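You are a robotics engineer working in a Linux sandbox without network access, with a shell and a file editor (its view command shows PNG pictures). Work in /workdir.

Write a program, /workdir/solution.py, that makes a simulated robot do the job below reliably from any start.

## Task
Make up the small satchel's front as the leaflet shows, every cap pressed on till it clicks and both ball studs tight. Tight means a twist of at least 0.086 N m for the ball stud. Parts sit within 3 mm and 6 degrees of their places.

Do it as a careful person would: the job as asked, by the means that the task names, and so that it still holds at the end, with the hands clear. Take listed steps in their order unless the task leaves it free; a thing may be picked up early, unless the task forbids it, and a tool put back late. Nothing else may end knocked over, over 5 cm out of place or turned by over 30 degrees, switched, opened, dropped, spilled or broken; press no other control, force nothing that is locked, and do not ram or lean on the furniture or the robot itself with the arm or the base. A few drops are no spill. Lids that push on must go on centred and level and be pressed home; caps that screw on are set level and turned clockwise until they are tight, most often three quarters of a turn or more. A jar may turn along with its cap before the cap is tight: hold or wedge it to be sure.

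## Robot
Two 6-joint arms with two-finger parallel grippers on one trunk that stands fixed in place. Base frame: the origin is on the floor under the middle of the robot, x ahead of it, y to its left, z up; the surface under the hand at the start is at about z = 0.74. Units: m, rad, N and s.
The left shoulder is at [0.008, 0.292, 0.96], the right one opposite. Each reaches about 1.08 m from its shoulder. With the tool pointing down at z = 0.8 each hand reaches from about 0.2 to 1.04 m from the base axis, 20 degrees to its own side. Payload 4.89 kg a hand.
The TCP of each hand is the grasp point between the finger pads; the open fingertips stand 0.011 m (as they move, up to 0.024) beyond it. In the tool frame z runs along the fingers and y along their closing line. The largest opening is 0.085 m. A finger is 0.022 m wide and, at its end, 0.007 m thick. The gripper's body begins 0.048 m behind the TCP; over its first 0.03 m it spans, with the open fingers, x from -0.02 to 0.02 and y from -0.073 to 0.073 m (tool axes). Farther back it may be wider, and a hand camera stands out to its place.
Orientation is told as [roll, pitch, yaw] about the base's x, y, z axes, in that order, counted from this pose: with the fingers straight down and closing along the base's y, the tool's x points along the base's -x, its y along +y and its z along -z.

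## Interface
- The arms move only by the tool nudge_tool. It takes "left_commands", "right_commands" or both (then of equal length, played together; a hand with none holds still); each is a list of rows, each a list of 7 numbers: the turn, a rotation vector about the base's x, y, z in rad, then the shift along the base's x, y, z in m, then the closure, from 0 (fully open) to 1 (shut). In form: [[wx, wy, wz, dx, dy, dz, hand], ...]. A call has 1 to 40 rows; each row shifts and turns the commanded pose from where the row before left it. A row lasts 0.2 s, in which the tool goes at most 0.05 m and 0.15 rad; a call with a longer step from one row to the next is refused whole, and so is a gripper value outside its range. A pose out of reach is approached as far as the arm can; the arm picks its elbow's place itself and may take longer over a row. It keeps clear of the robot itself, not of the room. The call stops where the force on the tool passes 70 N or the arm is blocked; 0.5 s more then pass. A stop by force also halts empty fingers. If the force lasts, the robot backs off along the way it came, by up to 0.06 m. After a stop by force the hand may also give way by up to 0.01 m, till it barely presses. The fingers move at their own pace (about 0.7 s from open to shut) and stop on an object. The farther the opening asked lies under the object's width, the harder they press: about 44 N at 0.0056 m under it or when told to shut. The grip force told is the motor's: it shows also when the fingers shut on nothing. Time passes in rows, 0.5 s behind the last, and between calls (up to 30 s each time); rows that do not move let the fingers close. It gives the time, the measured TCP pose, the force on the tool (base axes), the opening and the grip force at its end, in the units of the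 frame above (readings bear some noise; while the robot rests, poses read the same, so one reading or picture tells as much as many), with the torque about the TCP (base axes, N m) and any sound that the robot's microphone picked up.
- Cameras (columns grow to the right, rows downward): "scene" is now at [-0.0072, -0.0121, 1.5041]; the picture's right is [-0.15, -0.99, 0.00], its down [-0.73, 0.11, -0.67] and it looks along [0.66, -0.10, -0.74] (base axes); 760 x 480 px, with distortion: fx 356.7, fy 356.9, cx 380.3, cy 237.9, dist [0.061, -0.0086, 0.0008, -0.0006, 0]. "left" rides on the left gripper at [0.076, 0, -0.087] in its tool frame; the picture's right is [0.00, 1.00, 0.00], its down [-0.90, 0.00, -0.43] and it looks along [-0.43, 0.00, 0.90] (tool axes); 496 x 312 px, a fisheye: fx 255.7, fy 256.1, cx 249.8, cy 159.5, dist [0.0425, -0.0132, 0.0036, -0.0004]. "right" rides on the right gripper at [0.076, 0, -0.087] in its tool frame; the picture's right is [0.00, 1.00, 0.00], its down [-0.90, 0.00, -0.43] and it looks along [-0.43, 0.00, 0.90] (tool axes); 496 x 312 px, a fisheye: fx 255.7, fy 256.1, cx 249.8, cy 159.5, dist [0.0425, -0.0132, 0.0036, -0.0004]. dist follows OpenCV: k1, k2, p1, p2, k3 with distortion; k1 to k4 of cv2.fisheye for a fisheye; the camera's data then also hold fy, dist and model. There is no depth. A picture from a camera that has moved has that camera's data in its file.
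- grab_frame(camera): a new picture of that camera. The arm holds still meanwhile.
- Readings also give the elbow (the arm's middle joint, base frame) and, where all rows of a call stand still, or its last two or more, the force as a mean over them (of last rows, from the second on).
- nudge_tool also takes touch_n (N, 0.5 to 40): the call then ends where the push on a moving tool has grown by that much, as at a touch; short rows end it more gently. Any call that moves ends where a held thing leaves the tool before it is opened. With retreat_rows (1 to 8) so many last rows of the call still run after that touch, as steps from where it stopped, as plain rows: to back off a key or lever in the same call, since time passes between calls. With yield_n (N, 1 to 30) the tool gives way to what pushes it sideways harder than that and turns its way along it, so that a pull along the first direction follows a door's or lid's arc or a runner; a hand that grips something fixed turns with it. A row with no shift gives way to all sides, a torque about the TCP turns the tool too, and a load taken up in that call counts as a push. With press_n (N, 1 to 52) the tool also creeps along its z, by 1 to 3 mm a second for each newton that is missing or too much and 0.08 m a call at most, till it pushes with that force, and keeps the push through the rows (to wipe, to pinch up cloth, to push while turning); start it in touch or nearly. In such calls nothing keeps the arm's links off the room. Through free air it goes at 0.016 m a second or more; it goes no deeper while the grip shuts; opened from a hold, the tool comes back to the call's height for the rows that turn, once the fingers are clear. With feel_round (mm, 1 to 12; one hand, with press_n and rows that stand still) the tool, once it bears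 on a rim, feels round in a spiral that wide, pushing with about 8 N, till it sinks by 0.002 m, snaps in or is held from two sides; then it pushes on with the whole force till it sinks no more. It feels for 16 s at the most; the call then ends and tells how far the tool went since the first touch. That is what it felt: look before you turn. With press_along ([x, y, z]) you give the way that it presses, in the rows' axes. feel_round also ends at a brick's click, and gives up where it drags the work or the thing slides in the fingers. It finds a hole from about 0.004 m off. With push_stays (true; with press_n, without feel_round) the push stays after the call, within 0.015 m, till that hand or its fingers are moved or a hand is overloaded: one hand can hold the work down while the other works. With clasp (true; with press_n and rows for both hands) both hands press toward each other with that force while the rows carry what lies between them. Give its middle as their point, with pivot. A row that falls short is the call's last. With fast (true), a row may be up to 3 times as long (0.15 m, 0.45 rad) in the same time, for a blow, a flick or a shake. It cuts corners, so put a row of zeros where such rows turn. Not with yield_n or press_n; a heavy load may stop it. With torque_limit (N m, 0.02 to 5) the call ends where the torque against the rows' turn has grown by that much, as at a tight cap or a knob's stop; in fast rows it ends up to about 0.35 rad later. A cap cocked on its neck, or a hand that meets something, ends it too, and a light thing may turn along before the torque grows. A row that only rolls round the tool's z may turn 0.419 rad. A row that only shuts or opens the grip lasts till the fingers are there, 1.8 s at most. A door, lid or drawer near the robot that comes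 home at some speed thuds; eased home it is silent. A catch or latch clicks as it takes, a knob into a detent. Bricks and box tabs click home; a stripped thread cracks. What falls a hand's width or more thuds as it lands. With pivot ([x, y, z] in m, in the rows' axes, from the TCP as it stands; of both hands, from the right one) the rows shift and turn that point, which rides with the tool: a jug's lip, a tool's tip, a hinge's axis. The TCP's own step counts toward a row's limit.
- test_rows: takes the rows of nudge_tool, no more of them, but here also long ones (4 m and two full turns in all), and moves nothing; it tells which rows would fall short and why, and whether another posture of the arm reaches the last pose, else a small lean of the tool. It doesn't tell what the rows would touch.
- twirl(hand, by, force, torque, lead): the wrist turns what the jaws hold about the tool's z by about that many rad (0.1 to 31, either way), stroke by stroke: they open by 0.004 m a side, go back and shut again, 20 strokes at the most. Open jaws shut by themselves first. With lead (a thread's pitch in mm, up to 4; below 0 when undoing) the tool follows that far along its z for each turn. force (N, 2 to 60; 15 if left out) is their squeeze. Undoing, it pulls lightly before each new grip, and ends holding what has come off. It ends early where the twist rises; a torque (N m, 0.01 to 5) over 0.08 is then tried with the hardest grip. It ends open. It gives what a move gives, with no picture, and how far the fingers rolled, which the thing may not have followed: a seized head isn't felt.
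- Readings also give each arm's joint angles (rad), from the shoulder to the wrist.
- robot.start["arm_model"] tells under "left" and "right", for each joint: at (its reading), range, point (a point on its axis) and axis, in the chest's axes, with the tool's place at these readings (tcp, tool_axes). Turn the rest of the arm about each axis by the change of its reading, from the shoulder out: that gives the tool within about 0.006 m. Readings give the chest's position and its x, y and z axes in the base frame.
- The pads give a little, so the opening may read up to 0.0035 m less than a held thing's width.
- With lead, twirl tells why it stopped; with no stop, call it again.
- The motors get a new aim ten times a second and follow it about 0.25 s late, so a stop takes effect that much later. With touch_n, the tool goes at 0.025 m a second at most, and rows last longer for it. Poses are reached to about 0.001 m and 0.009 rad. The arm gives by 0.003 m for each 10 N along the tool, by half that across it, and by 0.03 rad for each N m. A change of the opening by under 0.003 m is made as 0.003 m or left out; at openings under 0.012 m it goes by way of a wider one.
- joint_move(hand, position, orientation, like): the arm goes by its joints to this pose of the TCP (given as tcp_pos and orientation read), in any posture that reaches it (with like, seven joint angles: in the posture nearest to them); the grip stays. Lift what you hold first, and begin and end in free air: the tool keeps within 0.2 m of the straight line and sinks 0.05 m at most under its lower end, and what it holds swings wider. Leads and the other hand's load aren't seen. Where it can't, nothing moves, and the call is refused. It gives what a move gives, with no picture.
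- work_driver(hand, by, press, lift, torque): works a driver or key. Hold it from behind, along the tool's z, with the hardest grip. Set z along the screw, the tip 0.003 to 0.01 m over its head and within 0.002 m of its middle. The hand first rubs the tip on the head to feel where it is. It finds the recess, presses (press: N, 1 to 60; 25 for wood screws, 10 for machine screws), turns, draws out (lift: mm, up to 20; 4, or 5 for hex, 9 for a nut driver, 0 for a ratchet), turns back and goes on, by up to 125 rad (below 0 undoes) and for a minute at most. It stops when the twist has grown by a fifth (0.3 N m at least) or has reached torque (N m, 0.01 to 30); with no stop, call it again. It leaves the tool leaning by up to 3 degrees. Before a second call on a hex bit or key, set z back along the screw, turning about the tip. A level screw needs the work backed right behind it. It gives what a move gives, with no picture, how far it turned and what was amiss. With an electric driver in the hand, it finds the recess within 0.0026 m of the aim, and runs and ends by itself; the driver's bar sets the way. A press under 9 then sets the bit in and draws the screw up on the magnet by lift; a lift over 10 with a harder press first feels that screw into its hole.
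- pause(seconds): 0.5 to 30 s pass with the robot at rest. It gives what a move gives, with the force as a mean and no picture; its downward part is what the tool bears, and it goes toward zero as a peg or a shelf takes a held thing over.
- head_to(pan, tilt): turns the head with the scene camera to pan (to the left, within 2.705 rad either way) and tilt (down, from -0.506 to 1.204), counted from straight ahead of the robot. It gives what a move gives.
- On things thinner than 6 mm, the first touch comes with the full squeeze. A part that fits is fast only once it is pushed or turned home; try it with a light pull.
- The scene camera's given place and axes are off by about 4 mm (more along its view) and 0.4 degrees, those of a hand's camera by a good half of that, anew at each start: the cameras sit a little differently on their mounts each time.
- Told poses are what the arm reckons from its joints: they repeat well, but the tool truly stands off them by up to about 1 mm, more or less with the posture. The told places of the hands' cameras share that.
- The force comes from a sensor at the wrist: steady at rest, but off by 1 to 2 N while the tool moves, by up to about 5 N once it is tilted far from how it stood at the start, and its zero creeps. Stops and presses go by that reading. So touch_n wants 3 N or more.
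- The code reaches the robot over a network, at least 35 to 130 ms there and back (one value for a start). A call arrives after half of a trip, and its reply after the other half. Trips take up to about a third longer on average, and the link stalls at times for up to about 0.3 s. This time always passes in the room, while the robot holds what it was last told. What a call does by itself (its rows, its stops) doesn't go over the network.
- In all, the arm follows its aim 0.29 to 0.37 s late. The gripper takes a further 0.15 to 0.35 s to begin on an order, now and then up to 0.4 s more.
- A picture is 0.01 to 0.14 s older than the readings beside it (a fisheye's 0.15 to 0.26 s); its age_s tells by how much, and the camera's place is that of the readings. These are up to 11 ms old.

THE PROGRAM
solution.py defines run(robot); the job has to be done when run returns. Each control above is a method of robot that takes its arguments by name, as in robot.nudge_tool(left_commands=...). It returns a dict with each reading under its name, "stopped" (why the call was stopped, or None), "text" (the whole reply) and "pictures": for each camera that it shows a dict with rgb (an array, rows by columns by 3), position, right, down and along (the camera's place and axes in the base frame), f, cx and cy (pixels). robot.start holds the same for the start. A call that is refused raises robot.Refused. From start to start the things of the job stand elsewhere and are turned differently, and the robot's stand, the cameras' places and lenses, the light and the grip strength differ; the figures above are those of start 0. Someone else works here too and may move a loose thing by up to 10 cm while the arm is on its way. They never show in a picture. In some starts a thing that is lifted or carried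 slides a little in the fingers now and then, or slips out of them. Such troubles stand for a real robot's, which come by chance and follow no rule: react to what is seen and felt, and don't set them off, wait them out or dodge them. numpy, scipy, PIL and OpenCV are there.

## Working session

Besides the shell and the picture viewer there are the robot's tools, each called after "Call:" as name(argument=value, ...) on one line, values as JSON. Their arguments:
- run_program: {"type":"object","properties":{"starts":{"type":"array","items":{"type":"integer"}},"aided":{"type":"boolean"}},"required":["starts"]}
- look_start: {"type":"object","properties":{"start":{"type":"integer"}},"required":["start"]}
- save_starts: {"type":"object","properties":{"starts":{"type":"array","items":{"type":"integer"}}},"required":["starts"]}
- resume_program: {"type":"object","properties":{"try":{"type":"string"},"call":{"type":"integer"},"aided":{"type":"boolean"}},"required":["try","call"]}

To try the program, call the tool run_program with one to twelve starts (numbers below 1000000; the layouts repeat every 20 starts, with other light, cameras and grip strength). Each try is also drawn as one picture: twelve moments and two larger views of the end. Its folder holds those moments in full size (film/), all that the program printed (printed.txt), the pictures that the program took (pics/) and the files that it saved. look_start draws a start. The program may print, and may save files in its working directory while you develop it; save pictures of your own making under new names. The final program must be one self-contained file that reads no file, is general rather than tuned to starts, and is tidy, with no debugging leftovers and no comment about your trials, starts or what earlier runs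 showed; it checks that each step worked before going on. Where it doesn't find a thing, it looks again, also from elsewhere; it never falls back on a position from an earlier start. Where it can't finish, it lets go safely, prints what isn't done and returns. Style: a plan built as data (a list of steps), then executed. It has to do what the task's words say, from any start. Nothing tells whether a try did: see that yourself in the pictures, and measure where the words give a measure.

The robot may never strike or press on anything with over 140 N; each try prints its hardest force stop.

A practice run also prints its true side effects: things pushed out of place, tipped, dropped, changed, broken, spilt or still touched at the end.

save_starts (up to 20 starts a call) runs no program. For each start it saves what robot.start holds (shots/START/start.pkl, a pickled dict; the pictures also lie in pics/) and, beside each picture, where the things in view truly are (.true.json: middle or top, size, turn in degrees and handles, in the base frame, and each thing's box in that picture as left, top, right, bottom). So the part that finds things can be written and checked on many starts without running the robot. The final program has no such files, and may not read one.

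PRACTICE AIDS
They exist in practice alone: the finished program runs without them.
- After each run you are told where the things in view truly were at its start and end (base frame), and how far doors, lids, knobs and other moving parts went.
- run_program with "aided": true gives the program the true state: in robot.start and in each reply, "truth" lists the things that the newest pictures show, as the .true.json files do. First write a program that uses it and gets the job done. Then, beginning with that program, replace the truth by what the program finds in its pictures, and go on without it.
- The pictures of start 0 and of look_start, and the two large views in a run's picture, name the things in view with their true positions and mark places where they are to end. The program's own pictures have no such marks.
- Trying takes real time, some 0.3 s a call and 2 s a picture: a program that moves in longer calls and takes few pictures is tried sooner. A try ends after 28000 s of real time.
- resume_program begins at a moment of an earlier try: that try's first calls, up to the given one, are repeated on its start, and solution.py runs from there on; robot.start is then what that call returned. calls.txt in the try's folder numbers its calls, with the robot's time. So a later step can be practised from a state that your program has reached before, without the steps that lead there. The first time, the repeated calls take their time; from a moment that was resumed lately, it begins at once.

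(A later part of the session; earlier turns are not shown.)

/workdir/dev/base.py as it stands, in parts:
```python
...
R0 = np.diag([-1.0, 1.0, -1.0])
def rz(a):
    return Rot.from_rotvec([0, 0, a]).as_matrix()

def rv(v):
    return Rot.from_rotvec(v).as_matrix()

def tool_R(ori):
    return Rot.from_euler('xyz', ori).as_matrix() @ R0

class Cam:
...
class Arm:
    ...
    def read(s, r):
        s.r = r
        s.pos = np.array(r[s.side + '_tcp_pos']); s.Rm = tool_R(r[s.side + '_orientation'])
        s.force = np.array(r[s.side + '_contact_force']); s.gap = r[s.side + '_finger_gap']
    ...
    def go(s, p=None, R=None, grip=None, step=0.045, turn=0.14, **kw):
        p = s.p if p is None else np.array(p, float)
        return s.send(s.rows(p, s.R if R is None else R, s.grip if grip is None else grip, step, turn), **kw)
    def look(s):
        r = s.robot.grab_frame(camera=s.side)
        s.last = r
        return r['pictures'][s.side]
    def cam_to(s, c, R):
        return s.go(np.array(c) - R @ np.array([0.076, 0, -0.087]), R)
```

Call:
run_program(starts=[0], aided=true)

```text
start 0: the program ran to its end; ended at 166 s after 134 calls; force stops 0; side effects: none; picture: runs/004_start0/film.png
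truly, at the start (base frame, m): small satchel middle [0.715, -0.137, 0.77], turned -87.0 degrees; pocket panel middle [0.569, 0.182, 0.759], turned -104.0 degrees; flap panel middle [0.656, 0.16, 0.759], turned -104.0 degrees; cat badge middle [0.756, 0.134, 0.759], turned -104.0 degrees; closing strap middle [0.632, -0.363, 0.759], turned -73.0 degrees; ring tab middle [0.777, 0.209, 0.759], turned -104.0 degrees; silver concho middle [0.703, -0.443, 0.757], turned -73.0 degrees; closing strap middle [0.647, -0.41, 0.759], turned -73.0 degrees; ring tab middle [0.739, 0.058, 0.759], turned -104.0 degrees; silver concho middle [0.716, -0.486, 0.757], turned -73.0 degrees; ball stud middle [0.73, -0.428, 0.756], turned -52.0 degrees; ball stud middle [0.759, -0.472, 0.768], turned -73.0 degrees; rivet cap middle [0.574, -0.483, 0.758], turned -73.0 degrees; rivet cap middle [0.587, -0.526, 0.758], turned -73.0 degrees; rivet cap middle [0.601, -0.569, 0.758], turned -73.0 degrees; rivet cap middle [0.617, -0.47, 0.758], turned -73.0 degrees
truly, at the end (base frame, m): small satchel middle [0.715, -0.137, 0.77], turned -87.0 degrees; pocket panel middle [0.569, 0.182, 0.759], turned -104.0 degrees; flap panel middle [0.656, 0.16, 0.759], turned -104.0 degrees; cat badge middle [0.756, 0.134, 0.759], turned -104.0 degrees; closing strap middle [0.632, -0.363, 0.759], turned -73.0 degrees; ring tab middle [0.777, 0.209, 0.759], turned -104.0 degrees; silver concho middle [0.703, -0.443, 0.757], turned -73.0 degrees; closing strap middle [0.647, -0.41, 0.759], turned -73.0 degrees; ring tab middle [0.739, 0.058, 0.759], turned -104.0 degrees; silver concho middle [0.716, -0.486, 0.757], turned -73.0 degrees; ball stud middle [0.73, -0.428, 0.756], turned -52.0 degrees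; ball stud middle [0.759, -0.472, 0.768], turned -73.0 degrees; rivet cap middle [0.574, -0.483, 0.758], turned -73.0 degrees; rivet cap middle [0.617, -0.47, 0.758], turned -73.0 degrees; rivet cap middle [0.63, -0.513, 0.758], turned -73.0 degrees; eye cap middle [0.66, -0.456, 0.758], turned -73.0 degrees
2, 0.9943]
right_orientation: [-0.003, -0.002, 0.0]
right_contact_force: [-0.4, -0.4, -0.4]
right_moment: [0.07, -0.08, 0.0]
right_finger_gap: 0.0851
right_grasp_force: 0.1
right_joint angles: [-0.576, -0.585, 0.0, 2.356, 1.775, 1.573, -0.576]
right_elbow: [-0.1329, -0.2869, 1.314]
left joints allow a turn about the tool's z of: [3.491, -2.618]
chest position: [-0.0001, -0.0, 0.9599]
chest axes: [[1.0, 0.0, 0.0], [0.0, 1.0, 0.0], [0.0, 0.0, 1.0]]
head pan, tilt: [-0.152, 0.836]
stopped in row 30 (left hand): the force on the tool changed by as much as was asked; the commanded pose now lies on the row's line, as far along as the tool got
STOP stopped in row 20 (left hand): the force on the tool changed by as much as was asked; the commanded pose now lies on the row's line, as far along as the tool got
touch 0.2 0.0684 [0.4201, 0.1, 0.7571] [0.0, 0.0, 0.7] [0.4201, 0.1, 0.7571] [-0.2, 0.1, 0.7]
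STOP stopped in row 18 (left hand): the force on the tool changed by as much as was asked; the commanded pose now lies on the row's line, as far along as the tool got
touch 0.35 0.0553 [0.4201, 0.1002, 0.7606] [0.0, -0.2, 1.0] [0.42, 0.1002, 0.7606] [-0.4, 0.1, 0.7]
STOP stopped in row 14 (left hand): the force on the tool changed by as much as was asked; the commanded pose now lies on the row's line, as far along as the tool got
touch 0.5 0.0424 [0.4201, 0.0999, 0.7626] [-0.2, 0.1, 0.3] [0.42, 0.0999, 0.7626] [-0.4, 0.2, 0.5]
STOP stopped in row 12 (left hand): the force on the tool changed by as much as was asked; the commanded pose now lies on the row's line, as far along as the tool got
touch 0.65 0.0293 [0.42, 0.0996, 0.7642] [0.5, 0.0, 1.1] [0.42, 0.0996, 0.7642] [0.0, 0.1, 0.6]
STOP stopped in row 12 (left hand): the force on the tool changed by as much as was asked; the commanded pose now lies on the row's line, as far along as the tool got
touch 0.75 0.0213 [0.4199, 0.1005, 0.7646] [0.0, 0.1, 0.8] [0.4199, 0.1005, 0.7646] [0.0, 0.0, 0.7]
STOP stopped in row 10 (left hand): the force on the tool changed by as much as was asked; the commanded pose now lies on the row's line, as far along as the tool got
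touch 0.85 0.0123 [0.42, 0.0995, 0.7646] [-0.2, -0.2, 0.3] [0.42, 0.0995, 0.7646] [-0.2, 0.1, 0.0]
STOP stopped in row 12 (left hand): the force on the tool changed by as much as was asked; the commanded pose now lies on the row's line, as far along as the tool got
touch 1.0 0.0 [0.4204, 0.1002, 0.7644] [-0.2, 0.5, 0.9] [0.4204, 0.1002, 0.7644] [-0.1, 0.5, 0.6]
```

```bash
cd /workdir && head -c 1500 runs/004_start0/printed.txt; python3 - <<'EOF'
import sys; sys.path.insert(0,'/workdir/dev')
from base import *
np.set_printoptions(precision=2,suppress=True,linewidth=200)
S=pickle.load(open('runs/004_start0/shots.pkl','rb'))
M=np.array([[0,1,0],[-0.9025,0,-0.4307],[-0.4307,0,0.9025]])
for k,p in S.items():
    side='left' if k[0]=='L' else 'right'
    c=Cam(p); r=p['read']
    Rt=tool_R(r[side+'_orientation']); pt=np.array(r[side+'_tcp_pos'])
    Rc=c.R.T@M
    print(k,'pos err',(pt-p['cmd_p'])*1e3,'rot err mrad',Rot.from_matrix(Rt@p['cmd_R'].T).as_rotvec()*1e3,'camrot',Rot.from_matrix(Rc@p['cmd_R'].T).as_rotvec()*1e3,'camoff',Rc.T@(c.pos-pt)*1e3, p['age_s'])
print(S['LS0']['read'].keys())
EOF
```

```text
STOP stopped in row 30 (left hand): the force on the tool changed by as much as was asked; the commanded pose now lies on the row's line, as far along as the tool got
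touch 0 0.0851 [0.4188, 0.0993, 0.7513] [-0.4, -0.3, 1.0] [0.4188, 0.0993, 0.7513] [-0.6, 0.0, 0.9]
time: 51.8
left_tcp_pos: [0.4188, 0.0993, 0.7513]
left_orientation: [0.0, 0.0, 0.0]
left_contact_force: [-0.4, -0.3, 1.0]
left_moment: [0.03, -0.08, 0.02]
left_finger_gap: 0.0851
left_grasp_force: 0.2
left_joint angles: [0.447, 0.449, 0.0, 2.224, 2.672, 1.571, 0.447]
left_elbow: [0.223, 0.3339, 1.3432]
right_tcp_pos: [0.3428, -0.4442, 0.9943]
right_orientation: [-0.003, -0.002, 0.0]
right_contact_force: [-0.4, -0.4, -0.4]
right_moment: [0.07, -0.08, 0.0]
right_finger_gap: 0.0851
right_grasp_force: 0.1
right_joint angles: [-0.576, -0.585, 0.0, 2.356, 1.775, 1.573, -0.576]
right_elbow: [-0.1329, -0.2869, 1.314]
left joints allow a turn about the tool's z of: [3.491, -2.618]
chest position: [-0.0001, -0.0, 0.9599]
chest axes: [[1.0, 0.0, 0.0], [0.0, 1.0, 0.0], [0.0, 0.0, 1.0]]
head pan, tilt: [-0.152, 0.836]
stopped in row 30 (left hand): the force on the tool changed by as much as was asked; the commanded pose now lies on the row's line, as far along as the tool got
STOP stopped in row 20 (left hand): the force on the tool changed by as much as was asked; the commanded pose now lies on the row's line, as far along as the tool got
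touch 0.2 0.0684 [0.4201, 0.1, 0.7571] [0.0, 0.0, 0.7] [0.4201, 0.1, 0.7571] [-0.2, 0.1Traceback (most recent call last):
  File "<stdin>", line 9, in <module>
KeyError: 'left_orientation'
```

```bash
cd /workdir && python3 - <<'EOF'
import sys; sys.path.insert(0,'/workdir/dev')
from base import *
np.set_printoptions(precision=2,suppress=True,linewidth=200)
S=pickle.load(open('runs/004_start0/shots.pkl','rb'))
print({k:(v if k!='truth' else len(v)) for k,v in S['LS0']['read'].items()})
M=np.array([[0,1,0],[-0.9025,0,-0.4307],[-0.4307,0,0.9025]])
for k,p in S.items():
    c=Cam(p)
    Rc=c.R.T@M
    pt=c.pos-Rc@np.array([0.076,0,-0.087])
    print(k,'pos err',(pt-p['cmd_p'])*1e3,'camrot',Rot.from_matrix(Rc@p['cmd_R'].T).as_rotvec()*1e3, p['age_s'])
EOF
```

```text
{'stopped': None, 'text': 'taken', 'taken': '', 'truth': 16}
LS0 pos err [ 0.94 -0.19 -1.24] camrot [ 1.77  1.84 -0.56] 0.231
LS1 pos err [ 0.6   0.13 -0.66] camrot [-0.4   2.65  1.08] 0.208
LS2 pos err [ 0.05  0.28 -0.09] camrot [-2.55 -0.07 -1.47] 0.209
LS3 pos err [-0.56 -0.17 -0.83] camrot [2.06 3.   0.62] 0.229
LS4 pos err [-0.22 -0.63 -0.81] camrot [ 2.24 -0.24 -2.24] 0.219
LS5 pos err [-1.28  0.21 -0.28] camrot [ 2.42 -0.21 -0.37] 0.22
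LF0 pos err [-1.42  0.08 -0.85] camrot [1.46 5.99 1.97] 0.226
LF1 pos err [-1.58  0.2  -1.04] camrot [-4.07  2.29  1.28] 0.227
LF2 pos err [-1.53  0.61 -1.04] camrot [-4.43 -3.97  0.01] 0.204
LF3 pos err [-1.09 -0.37 -1.34] camrot [-1.05 -1.12 -1.11] 0.211
LF4 pos err [-0.81 -0.36 -1.68] camrot [ 3.83  2.58 -1.43] 0.222
LF5 pos err [-1.76 -0.48 -1.03] camrot [-0.44  1.07  0.91] 0.212
LF6 pos err [-1.4  -0.63 -1.08] camrot [-0.31  0.61  1.64] 0.212
LF7 pos err [-1.36 -0.33 -1.27] camrot [-2.68 -0.45  1.4 ] 0.232
LP0 pos err [-1.38 -0.75 -1.64] camrot [-3.26  0.03 -2.57] 0.234
LP1 pos err [-0.34 -0.51 -1.96] camrot [-1.57  5.22 -2.66] 0.227
LP2 pos err [-1.42 -0.52 -1.74] camrot [-1.75  5.01 -2.65] 0.21
LP3 pos err [-1.67 -0.97 -1.66] camrot [-0.05  2.18 -2.57] 0.213
LG0 pos err [-0.17 -0.27 -1.36] camrot [0.31 0.76 0.02] 0.21
LG0.2 pos err [ 1.09  0.16 -1.2 ] camrot [0.52 1.3  0.23] 0.205
LG0.35 pos err [ 0.58  0.15 -1.21] camrot [0.52 1.43 0.02] 0.232
LG0.5 pos err [ 0.65 -0.03 -1.23] camrot [0.64 1.75 0.21] 0.208
LG0.65 pos err [ 0.75 -0.25 -0.93] camrot [0.52 1.75 0.02] 0.213
LG0.75 pos err [ 0.65  0.65 -1.43] camrot [0.5  1.75 0.11] 0.218
LG0.85 pos err [ 0.38 -0.48 -0.71] camrot [ 0.42  1.43 -0.22] 0.208
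LG1.0 pos err [ 0.76  0.73 -0.93] camrot [0.31 1.66 0.07] 0.212
RB0 pos err [ 1.12 -0.58  0.82] camrot [-2.48 -0.22  0.5 ] 0.24
RB1 pos err [ 0.67 -0.45  0.97] camrot [-1.23 -2.53 -1.29] 0.251
RB2 pos err [1.02 0.13 0.52] camrot [ 0.31 -0.52  3.3 ] 0.241
RB3 pos err [1.44 0.55 0.68] camrot [ 1.9   2.95 -4.2 ] 0.238
RB4 pos err [ 1.59 -0.13  0.96] camrot [ 3.92  0.49 -0.87] 0.252
RB5 pos err [ 1.94 -0.65  0.78] camrot [ 2.89 -3.71  2.52] 0.229
RS0 pos err [0.86 0.62 0.07] camrot [-0.92  1.66 -2.68] 0.222
RS1 pos err [ 1.08 -0.13  0.33] camrot [ 0.87  0.24 -2.16] 0.246
RS2 pos err [0.67 0.35 0.43] camrot [ 1.75 -0.86  4.39] 0.236
RS3 pos err [ 1.02 -0.39  0.33] camrot [ 0.52  0.89 -1.82] 0.223
RS4 pos err [ 1.01 -0.07  0.03] camrot [ 1.5  -0.2   2.02] 0.247
RS5 pos err [ 0.01 -0.58  0.1 ] camrot [ 1.34 -2.32  2.41] 0.227
RL0 pos err [0.27 0.32 0.47] camrot [ 3.25  1.   -2.49] 0.241
RL1 pos err [0.02 0.28 1.02] camrot [ 2.01  4.91 -4.08] 0.24
RL2 pos err [0.43 0.24 0.8 ] camrot [ 2.06  5.14 -4.41] 0.223
RL3 pos err [0.42 0.26 0.9 ] camrot [ 1.82  5.09 -4.13] 0.244
RL4 pos err [0.21 0.38 1.11] camrot [ 3.09  5.03 -2.57] 0.223
```

```bash
cd /workdir && python3 - <<'EOF'
import sys; sys.path.insert(0,'/workdir/dev')
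from base import *
np.set_printoptions(precision=2,suppress=True,linewidth=220)
for s in range(20):
  st=pickle.load(open(f'shots/{s}/start.pkl','rb'))
  out=[]
  for side in ('left','right'):
    p=st['pictures'][side]; c=Cam(p)
    am=st['arm_model'][side]
    Rt=tool_R(st[side+'_orientation']); Ra=np.array(am['tool_axes']).T
    M=np.array([[0,1,0],[-0.9025,0,-0.4307],[-0.4307,0,0.9025]])
    Rc=c.R.T@M
    out+= [Rc.T@(c.pos-np.array(st[side+'_tcp_pos']))*1e3, Rot.from_matrix(Rc@Rt.T).as_rotvec()*1e3, Rot.from_matrix(Rc@Ra.T).as_rotvec()*1e3,p['f'],p['cx'],p['cy'],p['rgb'].shape[:2]]
  print(s,*out)
print(p['dist'])
EOF
python3 - <<'EOF'
import sys; sys.path.insert(0,'/workdir/dev')
from base import *
S=pickle.load(open('/workdir/runs/004_start0/shots.pkl','rb'))
def im(k,s=1.6): return cv2.resize(S[k]['rgb'][::-1,::-1,::-1],None,fx=s,fy=s,interpolation=cv2.INTER_CUBIC)
def crop(k): return cv2.resize(S[k]['rgb'][::-1,::-1,::-1][70:226,120:376],None,fx=3.1,fy=3.2,interpolation=cv2.INTER_CUBIC)
cv2.imwrite('/workdir/pics/t.png',np.vstack([np.hstack([crop('RL0'),crop('RL1')]),np.hstack([crop('RL2'),crop('RL3')])]))
EOF
```

```text
0 [ 75.5    0.25 -86.1 ] [ 0.09  2.   -0.83] [ 0.89  0.9  -0.53] 255.7 249.8 159.5 (312, 496) [ 74.7    0.12 -87.8 ] [0.52 1.96 0.5 ] [ 0.82  1.26 -0.31] 255.7 249.8 159.5 (312, 496)
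1 [ 75.97   0.37 -86.04] [-1.03  0.76  0.81] [-1.13  0.26  0.41] 255.7 249.8 159.5 (312, 496) [ 76.45   1.34 -87.65] [-0.82 -0.63  0.17] [-1.22 -0.13  0.57] 255.7 249.8 159.5 (312, 496)
2 [ 75.55   0.34 -86.04] [ 0.3  -0.58 -1.09] [ 0.3  -0.68 -0.99] 255.7 249.8 159.5 (312, 496) [ 76.05   1.51 -87.77] [ 0.54 -0.34 -0.5 ] [ 0.54 -0.24 -0.7 ] 255.7 249.8 159.5 (312, 496)
3 [ 76.17   0.34 -85.84] [-0.31  0.76 -0.49] [ 0.19  0.96 -0.59] 255.7 249.8 159.5 (312, 496) [ 76.82   1.29 -87.78] [ 0.52  2.22 -1.03] [ 0.52  1.12 -0.63] 255.7 249.8 159.5 (312, 496)
4 [ 76.15   0.24 -85.86] [ 0.69  1.79 -1.63] [ 0.19  1.29 -1.33] 255.7 249.8 159.5 (312, 496) [ 76.91   0.6  -87.31] [-0.29  1.21 -1.01] [-0.39  1.31 -1.51] 255.7 249.8 159.5 (312, 496)
5 [ 75.79   0.17 -86.02] [-0.59  1.03  0.29] [-0.49  1.03  0.99] 255.7 249.8 159.5 (312, 496) [ 74.94   1.08 -87.87] [ 0.27  2.45 -0.19] [-0.53  1.35  0.71] 255.7 249.8 159.5 (312, 496)
6 [ 75.49   0.28 -86.02] [-0.12  1.03 -0.19] [-0.32  0.13 -0.39] 255.7 249.8 159.5 (312, 496) [ 74.75   1.35 -87.64] [-1.25 -0.54 -0.51] [-0.55 -0.04 -0.21] 255.7 249.8 159.5 (312, 496)
7 [ 76.12   0.   -86.19] [-0.11  1.43 -1.13] [ 0.3   1.73 -0.63] 255.7 249.8 159.5 (312, 496) [ 76.67   0.44 -87.38] [-0.84  2.07 -0.65] [ 0.07  1.58 -0.34] 255.7 249.8 159.5 (312, 496)
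8 [ 76.21  -0.03 -86.01] [-0.31  2.46 -0.02] [-0.21  1.56 -0.22] 255.7 249.8 159.5 (312, 496) [ 76.94   0.16 -87.37] [-0.15  2.4   1.36] [-0.21  1.7   0.06] 255.7 249.8 159.5 (312, 496)
9 [ 75.93   0.35 -86.08] [-0.39  0.31  1.07] [0.31 1.11 0.37] 255.7 249.8 159.5 (312, 496) [ 76.06   1.68 -87.81] [ 0.62  0.23 -0.27] [0.32 1.33 0.03] 255.7 249.8 159.5 (312, 496)
10 [ 75.78  -0.15 -86.32] [-1.58 -2.23 -0.54] [-1.68 -1.42  0.56] 255.7 249.8 159.5 (312, 496) [ 76.97   0.26 -87.81] [-2.61 -1.47  0.17] [-1.61 -1.27  0.57] 255.7 249.8 159.5 (312, 496)
11 [ 75.58   0.2  -86.62] [-0.23 -0.22  0.31] [-0.03 -0.52  0.41] 255.7 249.8 159.5 (312, 496) [ 76.32   1.11 -87.57] [-1.71 -0.89  0.59] [-0.21 -0.29  0.49] 255.7 249.8 159.5 (312, 496)
12 [ 76.07   0.23 -86.25] [ 0.34  2.01 -0.71] [ 0.74  2.01 -0.21] 255.7 249.8 159.5 (312, 496) [ 76.58   0.62 -87.66] [ 1.08  1.13 -0.98] [ 1.18  1.73 -0.57] 255.7 249.8 159.5 (312, 496)
13 [ 75.51  -0.14 -86.09] [0.6  0.13 0.77] [1.2  0.13 0.07] 255.7 249.8 159.5 (312, 496) [ 75.23  -1.04 -87.68] [0.37 0.31 1.03] [ 0.97  0.51 -0.17] 255.7 249.8 159.5 (312, 496)
14 [ 76.48   0.36 -86.03] [-0.26  0.89 -0.26] [-0.06  0.89 -0.16] 255.7 249.8 159.5 (312, 496) [ 77.35   0.46 -87.76] [1.18 0.54 0.44] [ 0.08  1.14 -0.16] 255.7 249.8 159.5 (312, 496)
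15 [ 75.84  -0.25 -86.28] [ 0.5  -0.44  0.06] [0.7  0.66 0.36] 255.7 249.8 159.5 (312, 496) [ 76.38  -1.18 -87.95] [0.15 0.01 0.07] [0.55 0.91 0.27] 255.7 249.8 159.5 (312, 496)
16 [ 75.67  -0.48 -86.02] [-0.5  -0.31 -0.54] [ 0.1   0.09 -1.04] 255.7 249.8 159.5 (312, 496) [ 75.3   -1.44 -87.7 ] [ 0.29 -0.   -2.2 ] [ 0.19  0.2  -1.6 ] 255.7 249.8 159.5 (312, 496)
17 [ 75.52  -0.3  -85.69] [-0.63  1.43  0.69] [-0.33  1.43  0.69] 255.7 249.8 159.5 (312, 496) [ 74.22  -0.46 -87.88] [0.   2.22 0.47] [0.   1.22 0.87] 255.7 249.8 159.5 (312, 496)
18 [ 75.49  -0.26 -86.33] [ 0.77 -1.01 -0.99] [-0.03 -0.02 -0.69] 255.7 249.8 159.5 (312, 496) [ 75.23  -1.27 -87.66] [ 0.38 -0.8   0.58] [ 0.18 -0.4  -0.72] 255.7 249.8 159.5 (312, 496)
19 [ 75.5   -0.29 -86.1 ] [ 0.82  0.   -0.86] [ 0.62 -0.7  -0.66] 255.7 249.8 159.5 (312, 496) [ 75.9   -1.2  -87.68] [ 0.28 -0.33 -0.26] [ 0.48 -0.53 -0.56] 255.7 249.8 159.5 (312, 496)
[ 0.04 -0.01  0.   -0.  ]
```

View /workdir/pics/t.png

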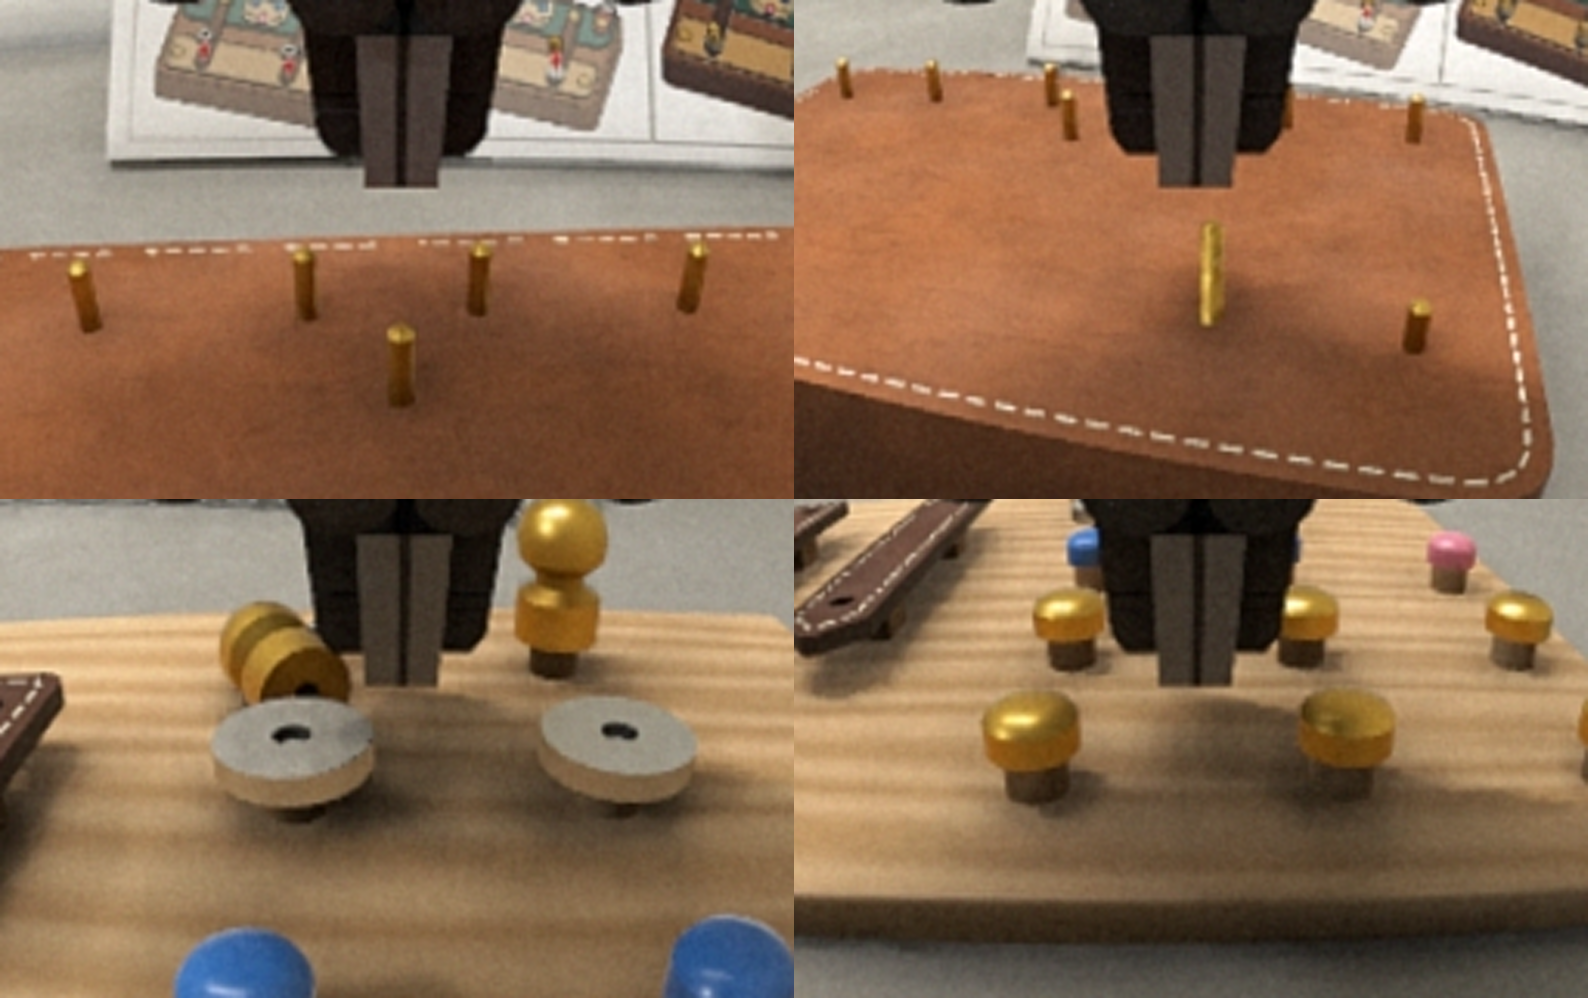

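```bash
cd /workdir && cat > dev/e3.py <<'EOF'
def run(robot):
    L, R = Arm(robot, 'left'), Arm(robot, 'right')
    shots = {}
    np.set_printoptions(precision=2, suppress=True, linewidth=200)
    def err(A):
        return np.r_[(A.pos - A.p) * 1e3, Rot.from_matrix(A.Rm @ A.R.T).as_rotvec() * 1e3]
    def snap(A, key):
        e0 = err(A)
        A.read(robot.pause(seconds=0.5))
        p = A.look(); p = dict(p); p['cmd_p'] = A.p.copy(); p['cmd_R'] = A.R.copy()
        p['read'] = {k: v for k, v in A.r.items() if k not in ('pictures',)}
        shots[key] = p
        print(key, e0, err(A))
    def aim(A, P, dist, yaw, tilt=0.0, off=0.0):
        Rt = rz(yaw) @ rv([0, tilt, 0]) @ R0
        d = Rt @ rv([0, -off, 0]) @ np.array([-0.2, 0, 0.98])
        A.cam_to(np.array(P) - dist * d, Rt)
    S = (0.715, -0.137, 0.80)
    for k, yaw in enumerate([0, 0.8, 1.57, 0, -0.8, -1.57]):
        aim(L, S, 0.175, yaw); snap(L, f'LS{k}')
    aim(L, S, 0.175, 0); snap(L, 'LSa')
    for d in ([.0003,0,0],[.0003,0,0],[.0003,0,0],[-.0003,0,0],[-.0003,0,0],[-.0003,0,0],[0,.0003,0],[0,.0003,0],[0,-.0003,0],[0,-.0003,0],[0,0,.0003],[0,0,-.0003],[0,0,-.0003]):
        L.go(L.p + d); snap(L, f'LSm{len(shots)}')
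    for a in (0.002, 0.002, 0.002, -0.002, -0.002, -0.002, -0.002):
        L.go(R=rz(a) @ L.R); snap(L, f'LSr{len(shots)}')
    F = (0.69, 0.15, 0.761)
    aim(L, (0.69, 0.15, 0.85), 0.15, 0)
    for k, (yaw, tilt, d) in enumerate([(0, 0, .17), (0.8, 0, .17), (1.57, 0, .17), (0, -0.4, .18), (0, 0.3, .18), (-0.8, 0, .17), (-1.57, 0, .17), (0, 0, .25)]):
        aim(L, F, d, yaw, tilt); snap(L, f'LF{k}')
    for k, P in enumerate([(0.569, 0.182, .761), (0.656, 0.16, .761), (0.756, 0.134, .761), (0.739, 0.058, .761)]):
        aim(L, P, 0.14, np.radians(-14)); snap(L, f'LP{k}')
    L.go([0.45, 0.35, 1.0]); snap(L, 'Lpark')
    for k, yaw in enumerate([0, 0.8, 1.57, 0, -0.8, -1.57]):
        aim(R, (0.66, -0.46, 0.76), 0.18, yaw); snap(R, f'RB{k}')
    aim(R, (0.66, -0.46, 0.86), 0.18, 0)
    for k, yaw in enumerate([0, 0.8, 1.57, 0, -0.8, -1.57]):
        aim(R, S, 0.175, yaw); snap(R, f'RS{k}')
    pickle.dump(shots, open('shots.pkl', 'wb'))
EOF
cat dev/base.py dev/e3.py > solution.py
```

```text
(no output)
```

Call:
run_program(starts=[0], aided=true)

```text
start 0: the program ran to its end; ended at 148 s after 158 calls; force stops 0; side effects: none; picture: runs/005_start0/film.png
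truly, at the start (base frame, m): small satchel middle [0.715, -0.137, 0.77], turned -87.0 degrees; pocket panel middle [0.569, 0.182, 0.759], turned -104.0 degrees; flap panel middle [0.656, 0.16, 0.759], turned -104.0 degrees; cat badge middle [0.756, 0.134, 0.759], turned -104.0 degrees; closing strap middle [0.632, -0.363, 0.759], turned -73.0 degrees; ring tab middle [0.777, 0.209, 0.759], turned -104.0 degrees; silver concho middle [0.703, -0.443, 0.757], turned -73.0 degrees; closing strap middle [0.647, -0.41, 0.759], turned -73.0 degrees; ring tab middle [0.739, 0.058, 0.759], turned -104.0 degrees; silver concho middle [0.716, -0.486, 0.757], turned -73.0 degrees; ball stud middle [0.73, -0.428, 0.756], turned -52.0 degrees; ball stud middle [0.759, -0.472, 0.768], turned -73.0 degrees; rivet cap middle [0.574, -0.483, 0.758], turned -73.0 degrees; rivet cap middle [0.587, -0.526, 0.758], turned -73.0 degrees; rivet cap middle [0.601, -0.569, 0.758], turned -73.0 degrees; rivet cap middle [0.617, -0.47, 0.758], turned -73.0 degrees
truly, at the end (base frame, m): small satchel middle [0.715, -0.137, 0.77], turned -87.0 degrees; pocket panel middle [0.569, 0.182, 0.759], turned -104.0 degrees; flap panel middle [0.656, 0.16, 0.759], turned -104.0 degrees; cat badge middle [0.756, 0.134, 0.759], turned -104.0 degrees; closing strap middle [0.632, -0.363, 0.759], turned -73.0 degrees; ring tab middle [0.777, 0.209, 0.759], turned -104.0 degrees; silver concho middle [0.703, -0.443, 0.757], turned -73.0 degrees; closing strap middle [0.647, -0.41, 0.759], turned -73.0 degrees; ring tab middle [0.739, 0.058, 0.759], turned -104.0 degrees; silver concho middle [0.716, -0.486, 0.757], turned -73.0 degrees; ball stud middle [0.73, -0.428, 0.756], turned -52.0 degrees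; ball stud middle [0.759, -0.472, 0.768], turned -73.0 degrees; rivet cap middle [0.574, -0.483, 0.758], turned -73.0 degrees; rivet cap middle [0.587, -0.526, 0.758], turned -73.0 degrees; rivet cap middle [0.601, -0.569, 0.758], turned -73.0 degrees; rivet cap middle [0.617, -0.47, 0.758], turned -73.0 degrees
6 -3.   0.   0. ] [-1.1 -0.3  0.6 -3.   0.   0. ]
LSr20 [-1.1 -0.3  0.6 -3.  -0.  -2. ] [-1.1 -0.3  0.7 -3.  -0.  -2. ]
LSr21 [-1.1  -0.3   0.7  -3.   -0.01 -4.  ] [-1.1  -0.4   0.7  -3.   -0.01 -4.  ]
LSr22 [-1.1  -0.3   0.7  -3.   -0.01 -6.  ] [-1.1  -0.3   0.7  -3.   -0.01 -6.  ]
LSr23 [-1.1  -0.3   0.6  -3.   -0.01 -4.  ] [-1.1  -0.3   0.7  -3.   -0.01 -4.  ]
LSr24 [-1.1 -0.3  0.7 -3.  -0.  -2. ] [-1.1 -0.3  0.7 -3.  -0.  -2. ]
LSr25 [-1.1 -0.3  0.7 -3.  -0.  -0. ] [-1.1 -0.3  0.7 -3.  -0.  -0. ]
LSr26 [-1.1 -0.3  0.7 -3.   0.   2. ] [-1.1 -0.3  0.7 -3.   0.   2. ]
LF0 [-1.8 -0.3  0.8 -2.   0.   0. ] [-1.7 -0.5  0.4 -3.   0.   0. ]
LF1 [-1.06 -0.13  0.3  -2.15  2.09  1.  ] [-0.96 -0.43  0.5  -3.55  0.65  1.  ]
LF2 [-1.13  0.3   0.8  -3.01 -4.   -0.99] [-1.13  0.2   0.7  -3.01 -3.99 -2.99]
LF3 [-1.53 -0.6  -0.02 -3.68 -2.   -3.56] [-1.53 -0.3   0.08 -2.76 -1.    0.83]
LF4 [-1.43  0.   -0.09  1.91 -2.   -2.59] [-1.43 -0.1  -0.29 -0.   -0.   -2.  ]
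LF5 [-1.56  0.03  0.4   1.44  1.39 -3.  ] [-1.26  0.03  0.4   2.15  2.09 -1.  ]
LF6 [-1.83 -0.2   0.5   1.   -2.   -3.  ] [-1.93 -0.2   0.4   1.   -2.   -1.  ]
LF7 [-1.4 -0.6  0.6  0.  -2.   2. ] [-1.5 -0.7  0.3  0.  -2.   0. ]
LP0 [-1.97 -0.09 -0.6  -0.72 -2.91  3.35] [-1.77 -0.09 -0.6  -0.48 -1.94  3.35]
LP1 [-1.47 -0.29 -0.5   0.96  3.88  3.35] [-1.47 -0.29 -0.6  -0.48 -1.94  3.35]
LP2 [-1.37 -0.79  0.2   0.48  1.94  3.35] [-1.47 -0.49  0.2  -0.48 -1.94  3.35]
LP3 [-1.47  0.01 -0.6   1.94 -0.48  5.35] [-1.57 -0.29 -0.4  -0.48 -1.94  3.35]
Lpark [-2.1  -0.4  -0.6  -3.38 -5.34  3.34] [-1.6  -0.5  -0.4  -0.24 -0.97  3.35]
RB0 [-0.2 -0.2  0.4 -3.  -2.   2. ] [-0.2 -0.2  0.4 -3.  -2.   2. ]
RB1 [ 0.13 -0.19  0.7  -0.66 -3.54 -4.  ] [ 0.23 -0.29  0.7  -0.66 -3.54 -4.  ]
RB2 [0.57 0.   0.6  0.   0.   1.  ] [ 0.67 -0.1   0.5   0.    0.    0.  ]
RB3 [-0.1  0.7  0.1  4.   2.  -2. ] [-0.1  0.6  0.2  2.   2.  -0. ]
RB4 [ 0.03  0.09  0.3   2.8  -1.46 -6.  ] [-0.17  0.19  0.5   4.22 -1.49 -5.  ]
RB5 [ 0.17 -0.1   0.1   4.   -1.99  3.  ] [ 0.37 -0.1   0.    4.01 -1.99  4.  ]
RS0 [-0.2  0.4 -0.3 -2.   2.  -2. ] [-0.2  0.  -0.3  2.  -0.  -2. ]
RS1 [-0.36 -0.71 -0.5   1.39  1.44  3.  ] [-0.26 -0.81 -0.4   1.39  1.44  1.  ]
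RS2 [-0.73 -0.3   0.1   0.    0.    6.  ] [-0.53 -0.3  -0.1   0.    0.    3.  ]
RS3 [-0.5 -0.3 -0.1  1.   0.   0. ] [-0.6 -0.3 -0.   1.   0.   2. ]
RS4 [-1.16 -0.09 -0.4   2.09 -2.16 -3.  ] [-1.26 -0.09 -0.5   1.39 -1.44 -1.  ]
RS5 [-1.63 -0.   -0.2   1.    2.   -2.  ] [-1.53  0.1  -0.1   1.    2.   -2.  ]
```

```bash
cd /workdir; python3 - <<'EOF'
import sys; sys.path.insert(0,'/workdir/dev')
from base import *
np.set_printoptions(precision=2,suppress=True,linewidth=200)
S=pickle.load(open('runs/005_start0/shots.pkl','rb'))
M=np.array([[0,1,0],[-0.9025,0,-0.4307],[-0.4307,0,0.9025]])
for k,p in S.items():
    side='left' if k[0]=='L' else 'right'
    c=Cam(p); r=p['read']
    Rt=tool_R(r[side+'_orientation']); pt=np.array(r[side+'_tcp_pos'])
    Rc=c.R.T@M
    print(k,'pos err',(pt-p['cmd_p'])*1e3,'rot',Rot.from_matrix(Rt@p['cmd_R'].T).as_rotvec()*1e3,'camrot',Rot.from_matrix(Rc@p['cmd_R'].T).as_rotvec()*1e3,'cam-tcp base',(c.pos-Rc@[.076,0,-.087]-pt)*1e3)
EOF
```

```text
LS0 pos err [-0.1  0.   0.5] rot [-2. -2. -0.] camrot [-0.02  0.22 -0.12] cam-tcp base [ 0.58  0.19 -0.92]
LS1 pos err [ 0.14 -0.01  0.7 ] rot [-1.39 -1.44  3.  ] camrot [-1.17 -0.53  2.34] cam-tcp base [ 0.37  0.34 -0.54]
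LS2 pos err [-0.33 -0.2   0.6 ] rot [-2. -2. -3.] camrot [-0.72 -0.57 -2.06] cam-tcp base [ 0.17  0.34 -0.85]
LS3 pos err [-0.8  0.5  0.3] rot [ 0.  0. -2.] camrot [ 0.7   0.13 -1.  ] cam-tcp base [ 0.59  0.18 -0.91]
LS4 pos err [-0.56 -0.09  0.4 ] rot [-1.44 -1.39 -3.  ] camrot [ 0.26 -0.15 -2.92] cam-tcp base [ 0.3   0.05 -0.91]
LS5 pos err [-1.23  0.3   0.3 ] rot [-0.  2. -1.] camrot [ 1.74  1.68 -0.8 ] cam-tcp base [ 0.05  0.15 -1.13]
LSa pos err [-1.3 -0.5  0.2] rot [-3.  0.  0.] camrot [-2.27  0.49  0.28] cam-tcp base [ 0.66  0.22 -0.84]
LSm7 pos err [-1.6 -0.5  0.2] rot [-3.  0.  0.] camrot [-2.27  0.54  0.28] cam-tcp base [ 0.55  0.22 -0.94]
LSm8 pos err [-1.9 -0.5  0.2] rot [-3.  0.  0.] camrot [-2.27  0.54  0.28] cam-tcp base [ 0.55  0.22 -0.94]
LSm9 pos err [-1.2 -0.4  0.2] rot [-3.  0.  0.] camrot [-1.96  0.45  0.56] cam-tcp base [ 0.66 -0.03 -0.83]
LSm10 pos err [-0.9 -0.4  0.2] rot [-3.  0.  0.] camrot [-1.91  0.54  0.56] cam-tcp base [ 0.55 -0.02 -0.94]
LSm11 pos err [-1.6 -0.5  0.3] rot [-3.  0.  0.] camrot [-2.19  0.8   0.61] cam-tcp base [ 0.53  0.46 -1.06]
LSm12 pos err [-1.3 -0.5  0.4] rot [-3.  0.  0.] camrot [-2.24  0.76  0.59] cam-tcp base [ 0.53  0.45 -1.06]
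LSm13 pos err [-1.3 -0.8  0.4] rot [-3.  0.  0.] camrot [-2.29  0.76  0.59] cam-tcp base [ 0.53  0.45 -1.06]
LSm14 pos err [-1.1  0.   0.3] rot [-3.  0.  0.] camrot [-1.86  0.31  0.37] cam-tcp base [ 0.47  0.17 -0.92]
LSm15 pos err [-1.1  0.4  0.3] rot [-3.  0.  0.] camrot [-1.81  0.31  0.37] cam-tcp base [ 0.47  0.07 -0.92]
LSm16 pos err [-1.1 -0.3  0.3] rot [-3.  0.  0.] camrot [-2.29  0.63  0.38] cam-tcp base [ 0.45 -0.07 -0.85]
LSm17 pos err [-1.1 -0.3  0. ] rot [-3.  0.  0.] camrot [-2.29  0.63  0.38] cam-tcp base [ 0.45 -0.07 -0.85]
LSm18 pos err [-1.1 -0.3  0.4] rot [-3.  0.  0.] camrot [-2.24  0.63  0.38] cam-tcp base [ 0.45 -0.07 -0.95]
LSm19 pos err [-1.1 -0.3  0.6] rot [-3.  0.  0.] camrot [-2.29  0.63  0.38] cam-tcp base [ 0.45 -0.07 -0.85]
LSr20 pos err [-1.1 -0.3  0.7] rot [-3. -0. -2.] camrot [-2.29  0.63 -1.62] cam-tcp base [ 0.45 -0.07 -0.95]
LSr21 pos err [-1.1 -0.4  0.7] rot [-3.   -0.01 -4.  ] camrot [-2.29  0.62 -3.62] cam-tcp base [ 0.45  0.03 -0.95]
LSr22 pos err [-1.1 -0.3  0.7] rot [-3.   -0.01 -6.  ] camrot [-2.29  0.62 -5.62] cam-tcp base [ 0.45 -0.07 -0.95]
LSr23 pos err [-1.1 -0.3  0.7] rot [-3.   -0.01 -4.  ] camrot [-2.29  0.62 -3.62] cam-tcp base [ 0.45 -0.07 -0.95]
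LSr24 pos err [-1.1 -0.3  0.7] rot [-3. -0. -2.] camrot [-2.24  0.63 -1.62] cam-tcp base [ 0.45 -0.07 -0.95]
LSr25 pos err [-1.1 -0.3  0.7] rot [-3. -0. -0.] camrot [-2.29  0.63  0.38] cam-tcp base [ 0.45 -0.07 -0.95]
LSr26 pos err [-1.1 -0.3  0.7] rot [-3.  0.  2.] camrot [-2.29  0.63  2.38] cam-tcp base [ 0.45 -0.07 -0.95]
LF0 pos err [-1.7 -0.5  0.4] rot [-3.  0.  0.] camrot [-1.79  0.36  0.49] cam-tcp base [ 0.47  0.18 -0.73]
LF1 pos err [-0.96 -0.43  0.5 ] rot [-3.55  0.65  1.  ] camrot [-2.11  2.02  0.88] cam-tcp base [ 0.43  0.28 -0.62]
LF2 pos err [-1.13  0.2   0.7 ] rot [-3.01 -3.99 -2.99] camrot [-3.63 -2.38 -3.31] cam-tcp base [ 0.32  0.38 -0.87]
LF3 pos err [-1.53 -0.3   0.08] rot [-2.76 -1.    0.83] camrot [-3.07 -0.7  -0.16] cam-tcp base [ 0.62  0.03 -0.56]
LF4 pos err [-1.43 -0.1  -0.29] rot [-0. -0. -2.] camrot [-0.12  0.87 -1.17] cam-tcp base [ 0.7   0.33 -0.81]
LF5 pos err [-1.26  0.03  0.4 ] rot [ 2.15  2.09 -1.  ] camrot [ 3.3   2.67 -1.77] cam-tcp base [ 0.72 -0.03 -0.82]
LF6 pos err [-1.93 -0.2   0.4 ] rot [ 1. -2. -1.] camrot [ 3.31 -0.93 -0.24] cam-tcp base [ 0.22 -0.21 -1.05]
LF7 pos err [-1.5 -0.7  0.3] rot [ 0. -2.  0.] camrot [ 1.47 -0.54  0.64] cam-tcp base [ 0.55  0.18 -0.96]
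LP0 pos err [-1.77 -0.09 -0.6 ] rot [-0.48 -1.94  3.35] camrot [0.91 0.23 3.87] cam-tcp base [ 0.79  0.18 -0.73]
LP1 pos err [-1.47 -0.29 -0.6 ] rot [-0.48 -1.94  3.35] camrot [0.87 0.23 3.87] cam-tcp base [ 0.49 -0.03 -1.03]
LP2 pos err [-1.47 -0.49  0.2 ] rot [-0.48 -1.94  3.35] camrot [0.83 0.42 4.12] cam-tcp base [ 0.58  0.09 -1.05]
LP3 pos err [-1.57 -0.29 -0.4 ] rot [-0.48 -1.94  3.35] camrot [0.5  0.21 4.05] cam-tcp base [ 0.6   0.16 -0.93]
Lpark pos err [-1.6 -0.5 -0.4] rot [-0.24 -0.97  3.35] camrot [1.34 0.12 4.07] cam-tcp base [ 0.61  0.03 -0.83]
RB0 pos err [-0.2 -0.2  0.4] rot [-3. -2.  2.] camrot [-2.4  -0.13  0.87] cam-tcp base [1.61 0.36 0.41]
RB1 pos err [ 0.23 -0.29  0.7 ] rot [-0.66 -3.54 -4.  ] camrot [-1.13 -2.72 -4.74] cam-tcp base [0.94 0.47 0.48]
RB2 pos err [ 0.67 -0.1   0.5 ] rot [0. 0. 0.] camrot [ 0.67  1.07 -0.7 ] cam-tcp base [1.22 0.46 0.55]
RB3 pos err [-0.1  0.6  0.2] rot [ 2.  2. -0.] camrot [3.22 2.42 0.63] cam-tcp base [ 1.49 -0.17  0.62]
RB4 pos err [-0.17  0.19  0.5 ] rot [ 4.22 -1.49 -5.  ] camrot [ 4.84 -0.93 -4.05] cam-tcp base [ 1.41 -0.01  0.19]
RB5 pos err [ 0.37 -0.1   0.  ] rot [ 4.01 -1.99  4.  ] camrot [ 4.29 -1.58  4.24] cam-tcp base [ 1.12 -0.02  0.57]
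RS0 pos err [-0.2  0.  -0.3] rot [ 2. -0. -2.] camrot [ 2.37  0.54 -1.61] cam-tcp base [1.35 0.28 0.76]
RS1 pos err [-0.26 -0.81 -0.4 ] rot [1.39 1.44 1.  ] camrot [1.46 2.04 1.6 ] cam-tcp base [1.29 0.53 0.37]
RS2 pos err [-0.53 -0.3  -0.1 ] rot [0. 0. 3.] camrot [1.34 0.94 3.12] cam-tcp base [1.34 0.62 0.9 ]
RS3 pos err [-0.6 -0.3 -0. ] rot [1. 0. 2.] camrot [1.91 0.76 1.8 ] cam-tcp base [1.53 0.4  0.64]
RS4 pos err [-1.26 -0.09 -0.5 ] rot [ 1.39 -1.44 -1.  ] camrot [ 2.75 -0.67 -0.31] cam-tcp base [1.39 0.1  0.69]
RS5 pos err [-1.53  0.1  -0.1 ] rot [ 1.  2. -2.] camrot [ 3.53  1.56 -2.93] cam-tcp base [ 1.3  -0.09  0.83]
```

```bash
cd /workdir && cat > dev/e4.py <<'EOF'
def run(robot):
    L = Arm(robot, 'left')
    np.set_printoptions(precision=2, suppress=True, linewidth=250)
    L.go([0.6, 0.0, 0.9], R0)
    def do(rows, **kw):
        L.read(robot.nudge_tool(left_commands=rows, **kw))
    def seq(name, steps, ax, extra=1):
        do([[0]*7]*2)
        p0, q0 = L.pos.copy(), L.Rm.copy(); out = []; tot = 0
        for s in steps:
            rows = []
            for q in np.atleast_1d(s):
                row = [0.0]*7; row[ax] = float(q) * 1e-3; rows.append(row); tot += q
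            do(rows + [[0]*7]*extra)
            v = np.r_[Rot.from_matrix(L.Rm @ q0.T).as_rotvec(), L.pos - p0] * 1e3
            out.append(f'{tot:.1f}:{v[ax]:.1f}')
        print(name, ' '.join(out))
    seq('x.2', [.2]*12 + [-.2]*12, 3)
    seq('y.7', [.7]*6 + [-.7]*6, 4)
    seq('y outback', [(5, -4.75)]*8, 4)
    seq('y outback 2 calls', [5, -4.75]*6, 4)
    seq('x rows', [[.25]*9]*5, 3)
    seq('z.3', [.3]*8, 5)
    seq('yaw2', [2]*12, 2)
    seq('yaw outback', [(50, -48)]*8, 2)
    seq('yaw 2 calls', [50, -48]*6, 2)
    seq('roll3', [3]*8, 0)
    print(L.r['text'])
EOF
cat dev/base.py dev/e4.py > solution.py
```

```text
(no output)
```

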